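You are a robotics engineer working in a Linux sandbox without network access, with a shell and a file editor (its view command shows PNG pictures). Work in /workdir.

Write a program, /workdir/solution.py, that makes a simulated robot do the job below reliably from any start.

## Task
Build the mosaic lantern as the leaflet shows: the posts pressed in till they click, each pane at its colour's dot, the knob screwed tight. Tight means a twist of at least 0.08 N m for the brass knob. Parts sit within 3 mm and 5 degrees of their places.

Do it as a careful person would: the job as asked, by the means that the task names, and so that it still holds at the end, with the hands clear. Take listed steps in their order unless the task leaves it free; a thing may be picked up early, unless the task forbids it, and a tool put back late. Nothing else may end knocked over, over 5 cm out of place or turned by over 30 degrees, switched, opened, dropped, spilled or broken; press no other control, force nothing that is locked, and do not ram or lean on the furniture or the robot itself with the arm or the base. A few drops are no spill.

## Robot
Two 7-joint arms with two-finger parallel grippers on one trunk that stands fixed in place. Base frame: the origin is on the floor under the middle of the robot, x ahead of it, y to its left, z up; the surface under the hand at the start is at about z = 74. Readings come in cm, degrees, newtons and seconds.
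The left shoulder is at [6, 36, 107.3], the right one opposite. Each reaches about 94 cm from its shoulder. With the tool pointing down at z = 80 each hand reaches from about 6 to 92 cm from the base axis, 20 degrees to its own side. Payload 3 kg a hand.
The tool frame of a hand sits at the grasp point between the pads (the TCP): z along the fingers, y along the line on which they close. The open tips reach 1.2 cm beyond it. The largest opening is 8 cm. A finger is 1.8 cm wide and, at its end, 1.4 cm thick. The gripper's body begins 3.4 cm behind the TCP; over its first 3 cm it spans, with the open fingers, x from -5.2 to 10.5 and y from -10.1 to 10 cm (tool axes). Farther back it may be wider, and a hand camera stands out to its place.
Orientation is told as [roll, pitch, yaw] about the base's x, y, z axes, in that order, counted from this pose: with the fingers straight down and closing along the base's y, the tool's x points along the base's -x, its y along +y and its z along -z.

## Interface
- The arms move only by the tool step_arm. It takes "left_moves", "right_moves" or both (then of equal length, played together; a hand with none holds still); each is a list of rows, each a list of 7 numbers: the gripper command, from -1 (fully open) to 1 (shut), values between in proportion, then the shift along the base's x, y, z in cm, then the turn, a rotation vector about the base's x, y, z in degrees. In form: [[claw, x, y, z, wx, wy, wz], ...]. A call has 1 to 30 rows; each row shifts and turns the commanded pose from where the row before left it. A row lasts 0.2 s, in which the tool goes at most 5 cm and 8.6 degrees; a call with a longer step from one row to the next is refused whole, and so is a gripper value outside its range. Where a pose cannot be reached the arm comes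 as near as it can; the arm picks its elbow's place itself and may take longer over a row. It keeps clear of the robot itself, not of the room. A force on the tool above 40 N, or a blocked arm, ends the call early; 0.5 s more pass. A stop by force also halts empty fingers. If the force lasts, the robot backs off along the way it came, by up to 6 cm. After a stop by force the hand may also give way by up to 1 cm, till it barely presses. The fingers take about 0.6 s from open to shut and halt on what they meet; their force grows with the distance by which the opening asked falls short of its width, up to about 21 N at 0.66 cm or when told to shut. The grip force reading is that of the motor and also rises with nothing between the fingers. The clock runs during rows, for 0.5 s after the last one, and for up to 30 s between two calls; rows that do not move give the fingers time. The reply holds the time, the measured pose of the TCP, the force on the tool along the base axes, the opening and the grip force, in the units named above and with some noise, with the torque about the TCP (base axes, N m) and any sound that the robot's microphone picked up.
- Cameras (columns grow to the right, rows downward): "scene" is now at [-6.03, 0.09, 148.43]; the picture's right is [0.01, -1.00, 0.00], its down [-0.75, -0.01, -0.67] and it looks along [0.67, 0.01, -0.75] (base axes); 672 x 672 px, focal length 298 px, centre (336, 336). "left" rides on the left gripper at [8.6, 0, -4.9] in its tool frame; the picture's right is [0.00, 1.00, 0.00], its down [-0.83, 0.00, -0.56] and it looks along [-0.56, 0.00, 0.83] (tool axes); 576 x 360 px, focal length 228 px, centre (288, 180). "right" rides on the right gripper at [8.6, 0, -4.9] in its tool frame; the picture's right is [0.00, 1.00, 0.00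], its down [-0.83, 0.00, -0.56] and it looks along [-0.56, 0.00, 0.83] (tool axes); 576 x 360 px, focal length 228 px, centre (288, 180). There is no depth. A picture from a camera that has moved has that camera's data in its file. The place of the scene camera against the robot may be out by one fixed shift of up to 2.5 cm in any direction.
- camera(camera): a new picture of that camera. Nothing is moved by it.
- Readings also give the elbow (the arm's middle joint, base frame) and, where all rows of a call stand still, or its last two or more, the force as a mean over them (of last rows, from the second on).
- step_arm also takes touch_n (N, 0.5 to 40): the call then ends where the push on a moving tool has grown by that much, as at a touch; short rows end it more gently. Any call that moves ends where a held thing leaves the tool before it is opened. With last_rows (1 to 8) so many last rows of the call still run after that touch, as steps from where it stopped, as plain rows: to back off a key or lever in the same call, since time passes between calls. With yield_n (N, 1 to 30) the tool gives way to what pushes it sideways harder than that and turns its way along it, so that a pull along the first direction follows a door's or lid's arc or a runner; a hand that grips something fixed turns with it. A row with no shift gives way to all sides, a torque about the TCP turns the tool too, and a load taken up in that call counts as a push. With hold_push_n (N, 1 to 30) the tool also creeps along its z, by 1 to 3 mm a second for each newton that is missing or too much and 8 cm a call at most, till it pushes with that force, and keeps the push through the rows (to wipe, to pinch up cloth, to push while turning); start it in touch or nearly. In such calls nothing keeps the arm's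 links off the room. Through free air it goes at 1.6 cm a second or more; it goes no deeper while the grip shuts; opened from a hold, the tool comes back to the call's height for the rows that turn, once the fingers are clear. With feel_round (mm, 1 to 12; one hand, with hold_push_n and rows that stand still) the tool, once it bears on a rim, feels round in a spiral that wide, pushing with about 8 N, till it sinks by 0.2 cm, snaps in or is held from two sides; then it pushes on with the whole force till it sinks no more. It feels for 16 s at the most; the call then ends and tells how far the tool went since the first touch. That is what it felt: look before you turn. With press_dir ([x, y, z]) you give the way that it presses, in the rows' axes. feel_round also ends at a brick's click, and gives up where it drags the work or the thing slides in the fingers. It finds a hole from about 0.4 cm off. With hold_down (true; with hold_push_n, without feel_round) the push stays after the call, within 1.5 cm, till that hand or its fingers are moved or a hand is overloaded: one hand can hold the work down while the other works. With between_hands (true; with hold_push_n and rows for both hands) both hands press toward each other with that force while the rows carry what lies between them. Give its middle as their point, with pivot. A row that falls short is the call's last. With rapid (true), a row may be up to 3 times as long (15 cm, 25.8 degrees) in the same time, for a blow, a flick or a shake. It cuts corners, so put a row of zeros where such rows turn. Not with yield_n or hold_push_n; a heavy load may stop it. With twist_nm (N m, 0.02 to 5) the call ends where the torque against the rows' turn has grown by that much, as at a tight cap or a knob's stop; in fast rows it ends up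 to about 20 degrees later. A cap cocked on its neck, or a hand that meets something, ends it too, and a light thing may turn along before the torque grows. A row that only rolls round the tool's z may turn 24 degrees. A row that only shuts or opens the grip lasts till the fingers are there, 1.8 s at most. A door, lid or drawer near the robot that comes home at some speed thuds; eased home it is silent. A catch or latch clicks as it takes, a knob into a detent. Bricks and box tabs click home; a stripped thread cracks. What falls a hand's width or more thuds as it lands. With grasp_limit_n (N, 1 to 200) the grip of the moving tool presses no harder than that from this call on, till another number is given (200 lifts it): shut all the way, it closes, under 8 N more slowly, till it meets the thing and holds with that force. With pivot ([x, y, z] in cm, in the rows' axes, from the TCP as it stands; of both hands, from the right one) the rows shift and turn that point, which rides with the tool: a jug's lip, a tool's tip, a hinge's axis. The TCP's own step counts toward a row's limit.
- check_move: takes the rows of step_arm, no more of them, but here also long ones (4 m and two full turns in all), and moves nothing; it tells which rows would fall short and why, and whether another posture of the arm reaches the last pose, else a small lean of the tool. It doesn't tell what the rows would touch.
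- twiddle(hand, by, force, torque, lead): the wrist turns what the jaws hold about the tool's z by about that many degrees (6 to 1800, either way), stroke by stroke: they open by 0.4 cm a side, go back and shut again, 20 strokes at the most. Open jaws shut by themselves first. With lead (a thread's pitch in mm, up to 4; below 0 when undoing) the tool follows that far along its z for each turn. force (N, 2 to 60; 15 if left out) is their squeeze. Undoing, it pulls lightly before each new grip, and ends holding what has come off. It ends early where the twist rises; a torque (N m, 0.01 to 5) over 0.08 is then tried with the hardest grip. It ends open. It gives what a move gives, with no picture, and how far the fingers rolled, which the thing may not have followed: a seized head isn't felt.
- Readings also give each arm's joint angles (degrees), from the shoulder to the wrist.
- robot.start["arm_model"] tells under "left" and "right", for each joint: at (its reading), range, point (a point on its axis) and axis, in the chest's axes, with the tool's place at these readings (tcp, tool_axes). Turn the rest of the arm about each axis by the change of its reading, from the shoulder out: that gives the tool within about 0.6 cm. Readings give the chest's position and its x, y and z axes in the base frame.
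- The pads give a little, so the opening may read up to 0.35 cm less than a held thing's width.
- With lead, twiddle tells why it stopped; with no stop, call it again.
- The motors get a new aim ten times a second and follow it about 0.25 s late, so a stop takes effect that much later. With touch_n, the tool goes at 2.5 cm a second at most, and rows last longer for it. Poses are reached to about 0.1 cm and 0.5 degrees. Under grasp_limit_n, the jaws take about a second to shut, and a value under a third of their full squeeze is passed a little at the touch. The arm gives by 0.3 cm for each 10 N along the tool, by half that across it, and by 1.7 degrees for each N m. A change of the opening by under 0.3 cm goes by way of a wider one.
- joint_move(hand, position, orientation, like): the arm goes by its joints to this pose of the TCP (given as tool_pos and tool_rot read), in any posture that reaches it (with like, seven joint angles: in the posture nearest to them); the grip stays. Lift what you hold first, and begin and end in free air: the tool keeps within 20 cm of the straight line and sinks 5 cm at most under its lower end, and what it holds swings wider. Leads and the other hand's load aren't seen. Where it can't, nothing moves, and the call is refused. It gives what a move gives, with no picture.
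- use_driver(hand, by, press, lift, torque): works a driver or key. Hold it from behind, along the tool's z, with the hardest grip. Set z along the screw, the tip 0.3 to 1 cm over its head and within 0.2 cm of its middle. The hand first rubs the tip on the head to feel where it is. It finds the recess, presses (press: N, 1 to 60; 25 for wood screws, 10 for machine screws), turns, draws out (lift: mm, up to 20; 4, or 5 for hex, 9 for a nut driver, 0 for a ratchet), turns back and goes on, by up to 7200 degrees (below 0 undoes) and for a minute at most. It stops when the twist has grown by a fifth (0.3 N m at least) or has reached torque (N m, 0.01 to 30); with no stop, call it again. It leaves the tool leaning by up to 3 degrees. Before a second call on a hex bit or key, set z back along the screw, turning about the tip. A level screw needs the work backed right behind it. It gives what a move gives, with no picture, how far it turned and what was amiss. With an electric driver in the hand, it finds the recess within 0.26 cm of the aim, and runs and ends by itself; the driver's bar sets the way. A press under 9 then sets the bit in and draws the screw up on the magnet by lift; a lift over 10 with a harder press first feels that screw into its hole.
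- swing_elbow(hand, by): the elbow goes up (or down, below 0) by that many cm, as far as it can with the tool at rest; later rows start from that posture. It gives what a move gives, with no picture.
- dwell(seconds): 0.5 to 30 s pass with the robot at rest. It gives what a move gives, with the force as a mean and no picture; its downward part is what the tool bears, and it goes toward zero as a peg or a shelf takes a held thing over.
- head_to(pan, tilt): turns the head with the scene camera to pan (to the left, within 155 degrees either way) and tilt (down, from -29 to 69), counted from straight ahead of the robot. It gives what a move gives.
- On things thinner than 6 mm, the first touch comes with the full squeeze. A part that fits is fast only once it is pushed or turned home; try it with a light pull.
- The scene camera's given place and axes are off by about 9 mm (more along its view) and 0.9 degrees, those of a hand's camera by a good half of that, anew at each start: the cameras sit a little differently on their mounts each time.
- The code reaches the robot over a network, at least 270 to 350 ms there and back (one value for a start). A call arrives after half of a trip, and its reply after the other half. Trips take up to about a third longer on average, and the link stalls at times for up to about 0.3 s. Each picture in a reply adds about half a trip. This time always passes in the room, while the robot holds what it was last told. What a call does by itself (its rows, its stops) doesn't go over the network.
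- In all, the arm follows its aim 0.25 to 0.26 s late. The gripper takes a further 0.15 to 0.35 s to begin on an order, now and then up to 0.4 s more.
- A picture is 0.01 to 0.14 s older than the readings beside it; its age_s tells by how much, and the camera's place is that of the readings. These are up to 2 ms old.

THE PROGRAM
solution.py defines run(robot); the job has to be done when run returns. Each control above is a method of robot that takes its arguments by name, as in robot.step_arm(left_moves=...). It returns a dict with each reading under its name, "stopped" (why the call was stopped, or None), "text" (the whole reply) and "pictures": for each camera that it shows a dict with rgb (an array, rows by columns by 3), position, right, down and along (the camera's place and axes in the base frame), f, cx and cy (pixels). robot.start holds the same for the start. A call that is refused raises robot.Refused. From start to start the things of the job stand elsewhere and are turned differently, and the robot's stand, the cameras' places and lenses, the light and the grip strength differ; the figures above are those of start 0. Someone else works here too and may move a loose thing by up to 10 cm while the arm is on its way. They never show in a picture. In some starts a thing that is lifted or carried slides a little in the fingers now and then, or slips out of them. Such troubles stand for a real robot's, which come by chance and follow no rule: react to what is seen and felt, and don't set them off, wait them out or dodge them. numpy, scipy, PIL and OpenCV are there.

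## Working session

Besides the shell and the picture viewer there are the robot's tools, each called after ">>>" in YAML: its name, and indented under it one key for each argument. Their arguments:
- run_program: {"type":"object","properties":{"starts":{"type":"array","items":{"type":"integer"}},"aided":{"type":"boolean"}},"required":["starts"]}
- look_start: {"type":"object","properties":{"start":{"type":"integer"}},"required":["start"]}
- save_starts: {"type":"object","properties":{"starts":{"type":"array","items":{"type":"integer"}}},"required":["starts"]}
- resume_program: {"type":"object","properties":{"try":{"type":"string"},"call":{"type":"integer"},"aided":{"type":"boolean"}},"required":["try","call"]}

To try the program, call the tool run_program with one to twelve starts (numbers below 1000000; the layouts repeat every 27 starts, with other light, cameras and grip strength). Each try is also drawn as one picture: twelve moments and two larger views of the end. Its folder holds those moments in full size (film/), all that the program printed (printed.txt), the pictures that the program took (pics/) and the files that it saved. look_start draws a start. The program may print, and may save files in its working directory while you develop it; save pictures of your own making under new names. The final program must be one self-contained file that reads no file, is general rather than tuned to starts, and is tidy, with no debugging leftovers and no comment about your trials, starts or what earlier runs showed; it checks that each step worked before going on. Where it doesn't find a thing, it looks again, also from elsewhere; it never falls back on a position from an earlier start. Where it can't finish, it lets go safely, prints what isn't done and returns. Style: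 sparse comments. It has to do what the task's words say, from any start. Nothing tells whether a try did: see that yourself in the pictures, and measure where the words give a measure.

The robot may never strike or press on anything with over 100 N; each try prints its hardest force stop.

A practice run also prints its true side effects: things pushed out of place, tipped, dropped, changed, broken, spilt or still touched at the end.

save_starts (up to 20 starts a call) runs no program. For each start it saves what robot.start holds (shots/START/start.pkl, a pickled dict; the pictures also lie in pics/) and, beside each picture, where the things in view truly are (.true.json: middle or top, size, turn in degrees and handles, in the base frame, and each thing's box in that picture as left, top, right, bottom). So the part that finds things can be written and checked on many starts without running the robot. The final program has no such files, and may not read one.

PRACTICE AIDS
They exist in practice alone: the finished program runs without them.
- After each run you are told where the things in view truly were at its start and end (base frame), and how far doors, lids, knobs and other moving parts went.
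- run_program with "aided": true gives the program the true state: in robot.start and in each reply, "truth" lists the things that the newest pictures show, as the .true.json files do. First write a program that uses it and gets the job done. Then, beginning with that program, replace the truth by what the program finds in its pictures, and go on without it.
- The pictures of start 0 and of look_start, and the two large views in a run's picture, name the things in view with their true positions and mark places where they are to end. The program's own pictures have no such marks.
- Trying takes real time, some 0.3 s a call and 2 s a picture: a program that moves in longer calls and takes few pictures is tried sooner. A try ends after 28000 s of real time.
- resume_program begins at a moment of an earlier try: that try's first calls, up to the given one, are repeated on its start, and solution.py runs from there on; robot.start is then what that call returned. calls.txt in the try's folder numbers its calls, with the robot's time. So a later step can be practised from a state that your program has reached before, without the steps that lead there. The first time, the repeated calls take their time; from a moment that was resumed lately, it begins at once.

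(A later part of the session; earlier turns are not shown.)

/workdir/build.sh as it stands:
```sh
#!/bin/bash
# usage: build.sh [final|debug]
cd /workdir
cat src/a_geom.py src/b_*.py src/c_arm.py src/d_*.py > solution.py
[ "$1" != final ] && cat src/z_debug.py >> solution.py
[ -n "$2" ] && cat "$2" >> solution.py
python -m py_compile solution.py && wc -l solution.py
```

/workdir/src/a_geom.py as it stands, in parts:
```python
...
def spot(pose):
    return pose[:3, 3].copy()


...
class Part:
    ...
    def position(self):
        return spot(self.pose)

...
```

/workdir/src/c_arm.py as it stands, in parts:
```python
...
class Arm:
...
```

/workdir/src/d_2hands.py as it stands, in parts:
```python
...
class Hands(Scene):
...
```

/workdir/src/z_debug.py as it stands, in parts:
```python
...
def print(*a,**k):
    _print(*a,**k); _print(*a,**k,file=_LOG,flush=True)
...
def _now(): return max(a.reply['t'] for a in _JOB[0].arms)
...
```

>>> run_program:
  starts: [40,41,42,43,44,45,46,47]
  aided: true

```text
start 40: the program ran to its end; ended at 916 s after 402 calls; force stops 0; side effects: none; picture: runs/037_start40/film.png
truly, at the start (base frame, cm): lantern base middle [76.7, -0.8, 74.9], turned -92.0 degrees; pillar candle middle [60.9, -6.6, 77.3], turned 11.0 degrees; lantern roof middle [79.4, -18.4, 77.2], turned -90.0 degrees; yellow mosaic pane middle [82.9, 28.4, 79.4], turned 0.0 degrees; green mosaic pane middle [82.9, 32.0, 79.4], turned 0.0 degrees; purple mosaic pane middle [82.9, 24.8, 79.4], turned 0.0 degrees; yellow mosaic pane middle [82.9, 17.6, 79.4], turned 0.0 degrees; green mosaic pane middle [82.9, 14.0, 79.4], turned 0.0 degrees; purple mosaic pane middle [82.9, 21.2, 79.4], turned 0.0 degrees; brass knob middle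 [57.4, -22.3, 75.3], turned -7.0 degrees; brass post middle [62.6, 27.1, 79.8], turned -89.0 degrees; brass post middle [62.6, 22.1, 79.8], turned -89.0 degrees; brass post middle [62.7, 17.1, 79.8], turned -89.0 degrees; brass post middle [67.6, 27.2, 79.8], turned -89.0 degrees; brass post middle [67.6, 22.2, 79.8], turned -89.0 degrees; brass post middle [67.7, 17.2, 79.8], turned -89.0 degrees
truly, at the end (base frame, cm): lantern base middle [68.0, 3.5, 74.9], turned -89.0 degrees; pillar candle middle [67.9, 3.5, 77.9], turned -5.0 degrees; lantern roof middle [68.0, 3.5, 87.4], turned -89.0 degrees; yellow mosaic pane middle [70.6, -1.0, 79.6], turned 31.0 degrees; green mosaic pane middle [73.2, 3.5, 79.6], turned -88.0 degrees; purple mosaic pane middle [70.4, 8.0, 79.6], turned -29.0 degrees; yellow mosaic pane middle [65.3, 8.0, 79.6], turned 31.0 degrees; green mosaic pane middle [62.8, 3.3, 79.6], turned -89.0 degrees; purple mosaic pane middle [65.5, -1.0, 79.6], turned -29.0 degrees; brass knob middle [68.0, 3.5, 91.2], turned -6.0 degrees; brass post middle [73.2, 0.6, 79.9], turned -89.0 degrees; brass post middle [73.1, 6.6, 79.9], turned -88.0 degrees; brass post middle [68.1, -2.5, 79.9], turned -74.0 degrees; brass post middle [67.9, 9.5, 79.9], turned -89.0 degrees; brass post middle [62.9, 0.4, 79.9], turned -89.0 degrees; brass post middle [62.7, 6.4, 79.9], turned -89.0 degrees
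The lantern is built.

start 41: the program ran to its end; ended at 862 s after 344 calls; force stops 0; side effects: none; picture: runs/037_start41/film.png
truly, at the start (base frame, cm): lantern base middle [76.7, 3.7, 74.9], turned -78.0 degrees; pillar candle middle [59.5, 11.8, 77.3], turned -44.0 degrees; lantern roof middle [79.4, -11.3, 77.2], turned -90.0 degrees; yellow mosaic pane middle [82.9, 35.4, 79.4], turned 0.0 degrees; green mosaic pane middle [82.9, 39.0, 79.4], turned 0.0 degrees; purple mosaic pane middle [82.9, 31.8, 79.4], turned 0.0 degrees; yellow mosaic pane middle [82.9, 24.6, 79.4], turned 0.0 degrees; green mosaic pane middle [82.9, 21.0, 79.4], turned 0.0 degrees; purple mosaic pane middle [82.9, 28.2, 79.4], turned 0.0 degrees; brass knob middle [56.0, -12.9, 75.3], turned -170.0 degrees; brass post middle [63.0, 35.9, 79.8], turned -90.0 degrees; brass post middle [63.0, 30.9, 79.8], turned -90.0 degrees; brass post middle [63.0, 25.9, 79.8], turned -90.0 degrees; brass post middle [68.0, 35.9, 79.8], turned -90.0 degrees; brass post middle [68.0, 30.9, 79.8], turned -90.0 degrees; brass post middle [68.0, 25.9, 79.8], turned -90.0 degrees
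truly, at the end (base frame, cm): lantern base middle [68.1, 3.7, 74.9], turned -79.0 degrees; pillar candle middle [68.0, 3.7, 77.9], turned -45.0 degrees; lantern roof middle [68.1, 3.7, 87.4], turned -79.0 degrees; yellow mosaic pane middle [71.5, -0.3, 79.6], turned 41.0 degrees; green mosaic pane middle [73.3, 4.7, 79.6], turned -79.0 degrees; purple mosaic pane middle [66.4, -1.2, 79.6], turned -19.0 degrees; yellow mosaic pane middle [64.7, 7.7, 79.6], turned 41.0 degrees; green mosaic pane middle [63.0, 2.8, 79.6], turned -79.0 degrees; purple mosaic pane middle [69.8, 8.7, 79.6], turned -19.0 degrees; brass knob middle [68.1, 3.7, 91.2], turned -159.0 degrees; brass post middle [73.8, 1.7, 79.9], turned -79.0 degrees; brass post middle [69.2, -2.2, 79.9], turned -110.0 degrees; brass post middle [72.7, 7.6, 79.9], turned -109.0 degrees; brass post middle [63.6, -0.2, 79.9], turned -95.0 degrees; brass post middle [67.0, 9.6, 79.9], turned -79.0 degrees; brass post middle [62.5, 5.7, 79.9], turned -94.0 degrees
The lantern is built.

start 42: the program ran to its end; ended at 980 s after 435 calls; force stops 0; side effects: none; picture: runs/037_start42/film.png
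truly, at the start (base frame, cm): lantern base middle [76.4, -1.5, 74.9], turned -96.0 degrees; pillar candle middle [65.8, 8.2, 77.3], turned 70.0 degrees; lantern roof middle [79.4, -18.4, 77.2], turned -90.0 degrees; yellow mosaic pane middle [83.9, 28.3, 79.4], turned 0.0 degrees; green mosaic pane middle [83.9, 31.9, 79.4], turned 0.0 degrees; purple mosaic pane middle [83.9, 24.7, 79.4], turned 0.0 degrees; yellow mosaic pane middle [83.9, 17.5, 79.4], turned 0.0 degrees; green mosaic pane middle [83.8, 13.9, 79.4], turned 0.0 degrees; purple mosaic pane middle [83.9, 21.1, 79.4], turned 0.0 degrees; brass knob middle [62.1, -23.7, 75.3], turned -97.0 degrees; brass post middle [62.0, 24.8, 79.8], turned -52.0 degrees; brass post middle [65.0, 20.8, 79.8], turned -52.0 degrees; brass post middle [68.1, 16.9, 79.8], turned -52.0 degrees; brass post middle [65.9, 27.9, 79.8], turned -52.0 degrees; brass post middle [69.0, 23.9, 79.8], turned -52.0 degrees; brass post middle [72.0, 19.9, 79.8], turned -52.0 degrees
truly, at the end (base frame, cm): lantern base middle [68.3, 3.3, 74.9], turned -96.0 degrees; pillar candle middle [68.3, 3.3, 77.9], turned 63.0 degrees; lantern roof middle [68.3, 3.3, 87.4], turned -95.0 degrees; yellow mosaic pane middle [70.3, -1.5, 79.6], turned 24.0 degrees; green mosaic pane middle [73.5, 2.7, 79.6], turned -96.0 degrees; purple mosaic pane middle [71.4, 7.5, 79.6], turned -37.0 degrees; yellow mosaic pane middle [66.2, 8.0, 79.6], turned 24.0 degrees; green mosaic pane middle [63.1, 3.9, 79.6], turned -96.0 degrees; purple mosaic pane middle [65.2, -0.9, 79.6], turned -36.0 degrees; brass knob middle [68.3, 3.3, 91.2], turned -86.0 degrees; brass post middle [73.1, -0.3, 79.9], turned -67.0 degrees; brass post middle [67.6,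 -2.7, 79.9], turned -81.0 degrees; brass post middle [62.8, 0.9, 79.9], turned -82.0 degrees; brass post middle [73.8, 5.7, 79.9], turned -48.0 degrees; brass post middle [69.0, 9.2, 79.9], turned -51.0 degrees; brass post middle [63.5, 6.8, 79.9], turned -67.0 degrees
   held 201.2 post True q0.53 [ 0.    0.05 -2.19] ERR [0.1  0.01 0.4 ] tilt 0.1/1
The lantern is built.

start 43: the program ran to its end; ended at 955 s after 393 calls; force stops 0; side effects: none; picture: runs/037_start43/film.png
truly, at the start (base frame, cm): lantern base middle [76.4, 1.6, 74.9], turned -90.0 degrees; pillar candle middle [59.2, -6.1, 77.3], turned 86.0 degrees; lantern roof middle [79.9, -22.0, 77.2], turned -121.0 degrees; yellow mosaic pane middle [78.6, 29.7, 79.4], turned 20.0 degrees; green mosaic pane middle [77.3, 33.0, 79.4], turned 20.0 degrees; purple mosaic pane middle [79.8, 26.3, 79.4], turned 20.0 degrees; yellow mosaic pane middle [82.4, 19.5, 79.4], turned 20.0 degrees; green mosaic pane middle [83.6, 16.2, 79.4], turned 20.0 degrees; purple mosaic pane middle [81.1, 22.9, 79.4], turned 20.0 degrees; brass knob middle [66.8, -10.6, 75.3], turned 64.0 degrees; brass post middle [65.1, 22.3, 79.8], turned -125.0 degrees; brass post middle [62.2, 18.3, 79.8], turned -125.0 degrees; brass post middle [59.3, 14.2, 79.8], turned -125.0 degrees; brass post middle [69.2, 19.5, 79.8], turned -125.0 degrees; brass post middle [66.3, 15.4, 79.8], turned -125.0 degrees; brass post middle [63.4, 11.3, 79.8], turned -125.0 degrees
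truly, at the end (base frame, cm): lantern base middle [65.2, -1.1, 74.9], turned -89.0 degrees; pillar candle middle [65.1, -1.1, 77.9], turned 87.0 degrees; lantern roof middle [65.2, -1.1, 87.4], turned -90.0 degrees; yellow mosaic pane middle [67.9, -5.6, 79.6], turned 30.0 degrees; green mosaic pane middle [70.4, -1.1, 79.6], turned -89.0 degrees; purple mosaic pane middle [62.6, -5.6, 79.6], turned -29.0 degrees; yellow mosaic pane middle [62.6, 3.4, 79.6], turned 30.0 degrees; green mosaic pane middle [60.0, -1.1, 79.6], turned -89.0 degrees; purple mosaic pane middle [67.7, 3.5, 79.6], turned -29.0 degrees; brass knob middle [65.2, -1.1, 91.2], turned 51.0 degrees; brass post middle [70.3, 2.0, 79.9], turned -134.0 degrees; brass post middle [65.2, -7.1, 79.9], turned -119.0 degrees; brass post middle [70.4, -4.0, 79.9], turned -165.0 degrees; brass post middle [60.0, 1.9, 79.9], turned -134.0 degrees; brass post middle [65.1, 4.9, 79.9], turned -120.0 degrees; brass post middle [60.0, -4.1, 79.9], turned -119.0 degrees
The lantern is built.

start 44: the program ran to its end; ended at 998 s after 423 calls; force stops 0; side effects: none; picture: runs/037_start44/film.png
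truly, at the start (base frame, cm): lantern base middle [76.6, 0.7, 74.9], turned -90.0 degrees; pillar candle middle [69.4, -17.9, 77.3], turned -14.0 degrees; lantern roof middle [84.9, -23.6, 77.2], turned -48.0 degrees; yellow mosaic pane middle [82.9, 28.4, 79.4], turned 0.0 degrees; green mosaic pane middle [82.9, 32.0, 79.4], turned 0.0 degrees; purple mosaic pane middle [82.9, 24.8, 79.4], turned 0.0 degrees; yellow mosaic pane middle [82.9, 17.6, 79.4], turned 0.0 degrees; green mosaic pane middle [82.9, 14.0, 79.4], turned 0.0 degrees; purple mosaic pane middle [82.9, 21.2, 79.4], turned 0.0 degrees; brass knob middle [62.3, -12.3, 75.3], turned -79.0 degrees; brass post middle [65.1, 25.1, 79.8], turned -94.0 degrees; brass post middle [64.8, 20.1, 79.8], turned -94.0 degrees; brass post middle [64.5, 15.1, 79.8], turned -94.0 degrees; brass post middle [70.1, 24.8, 79.8], turned -94.0 degrees; brass post middle [69.8, 19.8, 79.8], turned -94.0 degrees; brass post middle [69.5, 14.8, 79.8], turned -94.0 degrees
truly, at the end (base frame, cm): lantern base middle [67.8, 3.2, 74.9], turned -93.0 degrees; pillar candle middle [67.8, 3.2, 77.9], turned -14.0 degrees; lantern roof middle [67.8, 3.2, 87.4], turned -32.0 degrees; yellow mosaic pane middle [70.2, -1.5, 79.6], turned 27.0 degrees; green mosaic pane middle [73.0, 2.9, 79.6], turned -93.0 degrees; purple mosaic pane middle [70.7, 7.5, 79.6], turned -33.0 degrees; yellow mosaic pane middle [65.5, 7.8, 79.6], turned 27.0 degrees; green mosaic pane middle [62.6, 3.5, 79.6], turned -94.0 degrees; purple mosaic pane middle [65.0, -1.2, 79.6], turned -33.0 degrees; brass knob middle [67.8, 3.2, 91.2], turned -66.0 degrees; brass post middle [72.8, -0.1, 79.9], turned -93.0 degrees; brass post middle [73.2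, 5.9, 79.9], turned -92.0 degrees; brass post middle [67.5, -2.8, 79.9], turned -108.0 degrees; brass post middle [68.2, 9.1, 79.9], turned -94.0 degrees; brass post middle [62.5, 0.5, 79.9], turned -93.0 degrees; brass post middle [62.8, 6.4, 79.9], turned -78.0 degrees
!!STOP 709.3 travel<views_from<inspect<insert stopped in row 8 (right hand): the held thing left the tool; the commanded pose is now the measured one
Trouble: the roof slipped out of the fingers
   located 728.7 roof [ 85.3 -22.2  75.8] lean 0 in None
   search 763.7 roof True [ 81.2 -15.   74. ] ERR [0.12 0.04 0.05] tilt 0.0/0
The lantern is built.

start 45: the program ran to its end; ended at 955 s after 399 calls; force stops 0; side effects: none; picture: runs/037_start45/film.png
truly, at the start (base frame, cm): lantern base middle [76.4, 8.7, 74.9], turned -90.0 degrees; pillar candle middle [64.8, -0.8, 77.3], turned 45.0 degrees; lantern roof middle [72.4, -19.5, 77.2], turned -37.0 degrees; yellow mosaic pane middle [82.9, 35.4, 79.4], turned 0.0 degrees; green mosaic pane middle [82.9, 39.0, 79.4], turned 0.0 degrees; purple mosaic pane middle [82.9, 31.8, 79.4], turned 0.0 degrees; yellow mosaic pane middle [82.9, 24.6, 79.4], turned 0.0 degrees; green mosaic pane middle [82.9, 21.0, 79.4], turned 0.0 degrees; purple mosaic pane middle [82.9, 28.2, 79.4], turned 0.0 degrees; brass knob middle [59.2, -2.7, 75.3], turned -115.0 degrees; brass post middle [67.0, 35.5, 79.8], turned -112.0 degrees; brass post middle [65.1, 30.9, 79.8], turned -112.0 degrees; brass post middle [63.2, 26.2, 79.8], turned -112.0 degrees; brass post middle [71.6, 33.6, 79.8], turned -112.0 degrees; brass post middle [69.7, 28.9, 79.8], turned -112.0 degrees; brass post middle [67.8, 24.3, 79.8], turned -112.0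 degrees
truly, at the end (base frame, cm): lantern base middle [62.8, 11.5, 74.9], turned -91.0 degrees; pillar candle middle [62.8, 11.5, 77.9], turned 46.0 degrees; lantern roof middle [62.8, 11.5, 87.4], turned -30.0 degrees; yellow mosaic pane middle [65.3, 6.9, 79.6], turned 29.0 degrees; green mosaic pane middle [68.0, 11.5, 79.6], turned -92.0 degrees; purple mosaic pane middle [65.5, 16.0, 79.6], turned -31.0 degrees; yellow mosaic pane middle [60.3, 16.1, 79.6], turned 29.0 degrees; green mosaic pane middle [57.6, 11.7, 79.6], turned -91.0 degrees; purple mosaic pane middle [60.1, 7.1, 79.6], turned -31.0 degrees; brass knob middle [62.8, 11.5, 91.2], turned -104.0 degrees; brass post middle [62.7, 5.5, 79.9], turned -121.0 degrees; brass post middle [68.1, 14.4, 79.9], turned -121.0 degrees; brass post middle [67.9, 8.4, 79.9], turned -151.0 degrees; brass post middle [57.7, 14.7, 79.9], turned -120.0 degrees; brass post middle [57.6, 8.7, 79.9], turned -107.0 degrees; brass post middle [63.0, 17.5, 79.9], turned -106.0 degrees
   search 88.6 candle True [58.3  4.3 74. ] ERR [-0.11  0.09  0.  ] tilt 0.0/0
   held 482.9 green pane True q0.95 [ 0.    0.   -1.53] ERR [-0.16 -0.02 -0.31] tilt 0.2/1
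Trouble: the knob slipped out of the fingers
   located 748.1 knob [58.9 -2.7 75.4] lean 0 in None
The lantern is built.

start 46: the program ran to its end; ended at 884 s after 365 calls; force stops 0; side effects: none; picture: runs/037_start46/film.png
truly, at the start (base frame, cm): lantern base middle [77.0, -2.0, 74.9], turned -93.0 degrees; pillar candle middle [60.0, -12.3, 77.3], turned -138.0 degrees; lantern roof middle [79.4, -18.4, 77.2], turned -90.0 degrees; yellow mosaic pane middle [82.8, 28.0, 79.4], turned 5.0 degrees; green mosaic pane middle [82.5, 31.5, 79.4], turned 5.0 degrees; purple mosaic pane middle [83.1, 24.4, 79.4], turned 5.0 degrees; yellow mosaic pane middle [83.7, 17.2, 79.4], turned 5.0 degrees; green mosaic pane middle [84.0, 13.6, 79.4], turned 5.0 degrees; purple mosaic pane middle [83.4, 20.8, 79.4], turned 5.0 degrees; brass knob middle [64.7, -28.9, 75.3], turned 115.0 degrees; brass post middle [61.7, 29.2, 79.8], turned -84.0 degrees; brass post middle [62.3, 24.2, 79.8], turned -84.0 degrees; brass post middle [62.8, 19.2, 79.8], turned -84.0 degrees; brass post middle [66.7, 29.7, 79.8], turned -84.0 degrees; brass post middle [67.2, 24.7, 79.8], turned -84.0 degrees; brass post middle [67.7, 19.7, 79.8], turned -84.0 degrees
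truly, at the end (base frame, cm): lantern base middle [68.2, 3.3, 74.9], turned -91.0 degrees; pillar candle middle [68.1, 3.3, 77.9], turned -141.0 degrees; lantern roof middle [68.2, 3.3, 87.4], turned -90.0 degrees; yellow mosaic pane middle [70.6, -1.3, 79.6], turned 29.0 degrees; green mosaic pane middle [73.3, 3.2, 79.6], turned -91.0 degrees; purple mosaic pane middle [70.8, 7.7, 79.6], turned -31.0 degrees; yellow mosaic pane middle [65.6, 7.8, 79.6], turned 29.0 degrees; green mosaic pane middle [62.9, 3.4, 79.6], turned -91.0 degrees; purple mosaic pane middle [65.4, -1.1, 79.6], turned -31.0 degrees; brass knob middle [68.2, 3.3, 91.2], turned 130.0 degrees; brass post middle [73.3, 0.1, 79.9], turned -76.0 degrees; brass post middle [73.4, 6.1, 79.9], turned -91.0 degrees; brass post middle [68.0, -2.7, 79.9], turned -107.0 degrees; brass post middle [68.3, 9.3, 79.9], turned -76.0 degrees; brass post middle [62.9, 0.4, 79.9], turned -106.0 degrees; brass post middle [63.0, 6.4, 79.9], turned -91.0 degrees
The lantern is built.

start 47: the program ran to its end; ended at 906 s after 378 calls; force stops 0; side effects: none; picture: runs/037_start47/film.png
truly, at the start (base frame, cm): lantern base middle [76.4, 8.7, 74.9], turned -90.0 degrees; pillar candle middle [56.3, 5.6, 77.3], turned -152.0 degrees; lantern roof middle [70.7, -14.0, 77.2], turned 46.0 degrees; yellow mosaic pane middle [82.9, 35.4, 79.4], turned 0.0 degrees; green mosaic pane middle [82.9, 39.0, 79.4], turned 0.0 degrees; purple mosaic pane middle [82.9, 31.8, 79.4], turned 0.0 degrees; yellow mosaic pane middle [82.9, 24.6, 79.4], turned 0.0 degrees; green mosaic pane middle [82.9, 21.0, 79.4], turned 0.0 degrees; purple mosaic pane middle [82.9, 28.2, 79.4], turned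 0.0 degrees; brass knob middle [57.3, -12.8, 75.3], turned -13.0 degrees; brass post middle [63.0, 31.2, 79.8], turned -125.0 degrees; brass post middle [60.2, 27.1, 79.8], turned -125.0 degrees; brass post middle [57.4, 22.9, 79.8], turned -125.0 degrees; brass post middle [67.2, 28.3, 79.8], turned -125.0 degrees; brass post middle [64.3, 24.2, 79.8], turned -125.0 degrees; brass post middle [61.5, 20.1, 79.8], turned -125.0 degrees
truly, at the end (base frame, cm): lantern base middle [68.3, 4.1, 74.9], turned -95.0 degrees; pillar candle middle [68.2, 4.0, 77.9], turned -151.0 degrees; lantern roof middle [68.3, 4.1, 87.4], turned 87.0 degrees; yellow mosaic pane middle [70.6, -0.6, 79.6], turned 26.0 degrees; green mosaic pane middle [73.5, 3.7, 79.6], turned -94.0 degrees; purple mosaic pane middle [71.2, 8.4, 79.6], turned -35.0 degrees; yellow mosaic pane middle [66.0, 8.8, 79.6], turned 25.0 degrees; green mosaic pane middle [63.1, 4.5, 79.6], turned -95.0 degrees; purple mosaic pane middle [65.4, -0.3, 79.6], turned -35.0 degrees; brass knob middle [68.3, 4.1, 91.2], turned -1.0 degrees; brass post middle [67.8, -1.9, 79.9], turned -125.0 degrees; brass post middle [73.7, 6.6, 79.9], turned -125.0 degrees; brass post middle [73.2, 0.7, 79.9], turned -155.0 degrees; brass post middle [63.4, 7.5, 79.9], turned -139.0 degrees; brass post middle [62.9, 1.5, 79.9], turned -140.0 degrees; brass post middle [68.8, 10.1, 79.9], turned -152.0 degrees
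   held 264.7 post True q0.69 [ 0.    0.   -1.59] ERR [0.04 0.02 0.04] tilt 0.4/0
The lantern is built.
```

```bash
cd /workdir; ls runs/037_start44 | grep -v "^v[0-9]"; for f in $(grep -l "left the tool\|slipped" runs/0{18,19,20,21,22,23,36,37}*/log.txt 2>/dev/null); do echo $f; grep -B3 "slipped\|left the tool" $f | grep -v "^   " | cut -c1-95 | head -4; done 2>&1 | head -60
```

```text
calls.txt
film
film.png
log.txt
pics
printed.txt
solution.py
runs/021_start11/log.txt
85.3 r settle<reach_for<take<fit_candle p[58.22, 2.49, 77.51] r[-0.2, 0.0, 45.0] F[0.6, 0.5, -0
86.8 r jaws<take<fit_candle p[58.22, 2.49, 77.52] r[-0.2, 0.0, 45.0] F[-0.6, 0.5, -0.5] w3.7 j4
88.5 r take<fit_candle p[58.27, 2.45, 79.86] r[-0.2, 0.0, 45.0] F[0.0, -0.8, 0.0] w3.7 j4 102.4
90.8 r travel<inspect<insert<fit_candle p[58.04, 2.31, 96.25] r[-0.4, -0.4, 45.0] F[-0.3, -1.1,
runs/022_start12/log.txt
84.3 r settle<reach_for<take<fit_candle p[55.27, 5.79, 77.51] r[0.2, 0.1, 45.3] F[0.0, 0.6, 0.0
86.2 r jaws<take<fit_candle<attempt p[55.27, 5.8, 77.5] r[0.2, 0.1, 45.3] F[0.5, -0.5, -0.2] w3
87.8 r take<fit_candle<attempt p[55.23, 5.85, 79.99] r[0.2, 0.1, 45.3] F[0.3, -0.4, 0.0] w3.66 
90.3 r travel<inspect<insert<fit_candle p[56.16, 4.67, 97.54] r[-0.1, 0.4, 44.7] F[1.6, -1.6, 0
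runs/023_start21/log.txt
86.6 l settle<reach_for<take<fit_candle p[60.98, 5.87, 77.55] r[-0.1, -10.2, -44.8] F[-0.4, 0.8
88.6 l jaws<take<fit_candle<attempt p[60.97, 5.87, 77.54] r[0.1, -9.8, -44.9] F[0.2, 0.2, 0.5] 
90.3 l take<fit_candle<attempt p[61.04, 5.91, 79.99] r[0.1, -9.8, -44.8] F[-0.6, 0.2, -0.6] w3.
93.2 l travel<views_from<inspect<insert p[63.03, 5.38, 97.96] r[-0.1, -9.8, -33.7] F[0.4, 0.2, 
runs/036_start29/log.txt
1301.9 r draw_out<take p[60.69, -19.36, 77.99] r[-0.1, 0.2, 29.7] F[-0.1, 0.4, 0.0] M T[-0.03, 
1303.8 r weigh<draw_out<take p[60.69, -19.36, 77.99] r[-0.1, 0.2, 29.7] F[-0.1, 0.4, -0.3] M[0.
1307.7 r travel<views_from<set_on_stud<fit_knob p[66.45, -1.68, 97.45] r[0.1, 0.2, 27.8] F[-0.5
1309.2 r jaws<let_go<check_load<travel p[66.48, -2.09, 97.59] r[0.0, 0.0, 27.6] F[0.8, 1.0, 0.4
runs/037_start44/log.txt
703.1 r close_in<reach_for<take p[84.9, -23.56, 78.83] r[0.1, -14.8, 26.3] F[-0.5, -0.3, -0.9] 
705.4 r jaws<grip<take p[84.94, -23.54, 79.09] r[0.0, -14.9, 26.3] F[-1.8, 0.0, 5.3] M[-0.08, -
707.0 r draw_out<take p[84.84, -23.59, 81.31] r[0.1, -14.6, 26.3] F[-0.6, 0.1, -1.9] M T[0.0, -
709.3 r travel<views_from<inspect<insert p[84.61, -23.35, 97.07] r[0.1, -15.2, 26.3] F[0.1, 1.1
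runs/037_start45/log.txt
726.0 r jaws<grip<take p[59.16, -2.68, 75.51] r[0.1, 0.1, 60.1] F[0.5, 1.0, -0.3] M[-0.04, -0.1
727.9 r draw_out<take p[59.11, -2.77, 77.94] r[0.1, 0.1, 60.1] F[0.2, -0.6, 1.5] M T[0.0, 0.03,
729.4 r jaws<let_go<check_load<draw_out p[59.11, -2.76, 77.93] r[0.1, 0.1, 60.1] F[-0.4, -0.5, 
Trouble: the knob slipped out of the fingers
```

```bash
cd /workdir; cat > dev/x_job.py <<'E'

# dev only: let go on purpose after a number of carried rows
_ARMED={}
_play0=Arm.play
def _play(self,rows,**guard):
    if self.load and self.load in _ARMED and not guard:
        k=_ARMED[self.load]
        if k<len(rows):
            del _ARMED[self.load]; print('   DROP',_now(),self.load,'row',k,'at',(spot(self.pose)+np.sum([r[:3] for r in rows[:k+2]],axis=0)).round())
            rows=list(rows[:k+5])+[[0]*6]*(k+5-len(rows)); claw=1-(self.width+1.6)/4
            moves=[[1.0 if i<k else claw,*map(float,r)] for i,r in enumerate(rows)]
            self.robot.step_arm(**{self.hand+'_moves':moves[-30:]})
            rows=[[0]*6]*3
        else: _ARMED[self.load]-=len(rows)
    elif guard: _ARMED.pop(self.load,None)
    return _play0(self,rows,**guard)
Arm.play=_play
_PLAN={}
_take0=Hands.take
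def _take(self,part,*a):
    if not _PLAN:
        rng=_PLAN['rng']=np.random.default_rng(int(self.base.position[0]*1e5)%100000)
        for p in [self.posts[rng.integers(6)],self.panes[rng.integers(6)],[self.candle,self.candle,self.knob,self.roof][rng.integers(4)]]: _PLAN[p]=int(rng.integers(2,20))
    arm=_take0(self,part,*a)
    if part in _PLAN: _ARMED[part]=_PLAN.pop(part)
    return arm
Hands.take=_take
E
./build.sh debug dev/x_job.py
```

```text
1875 solution.py
```

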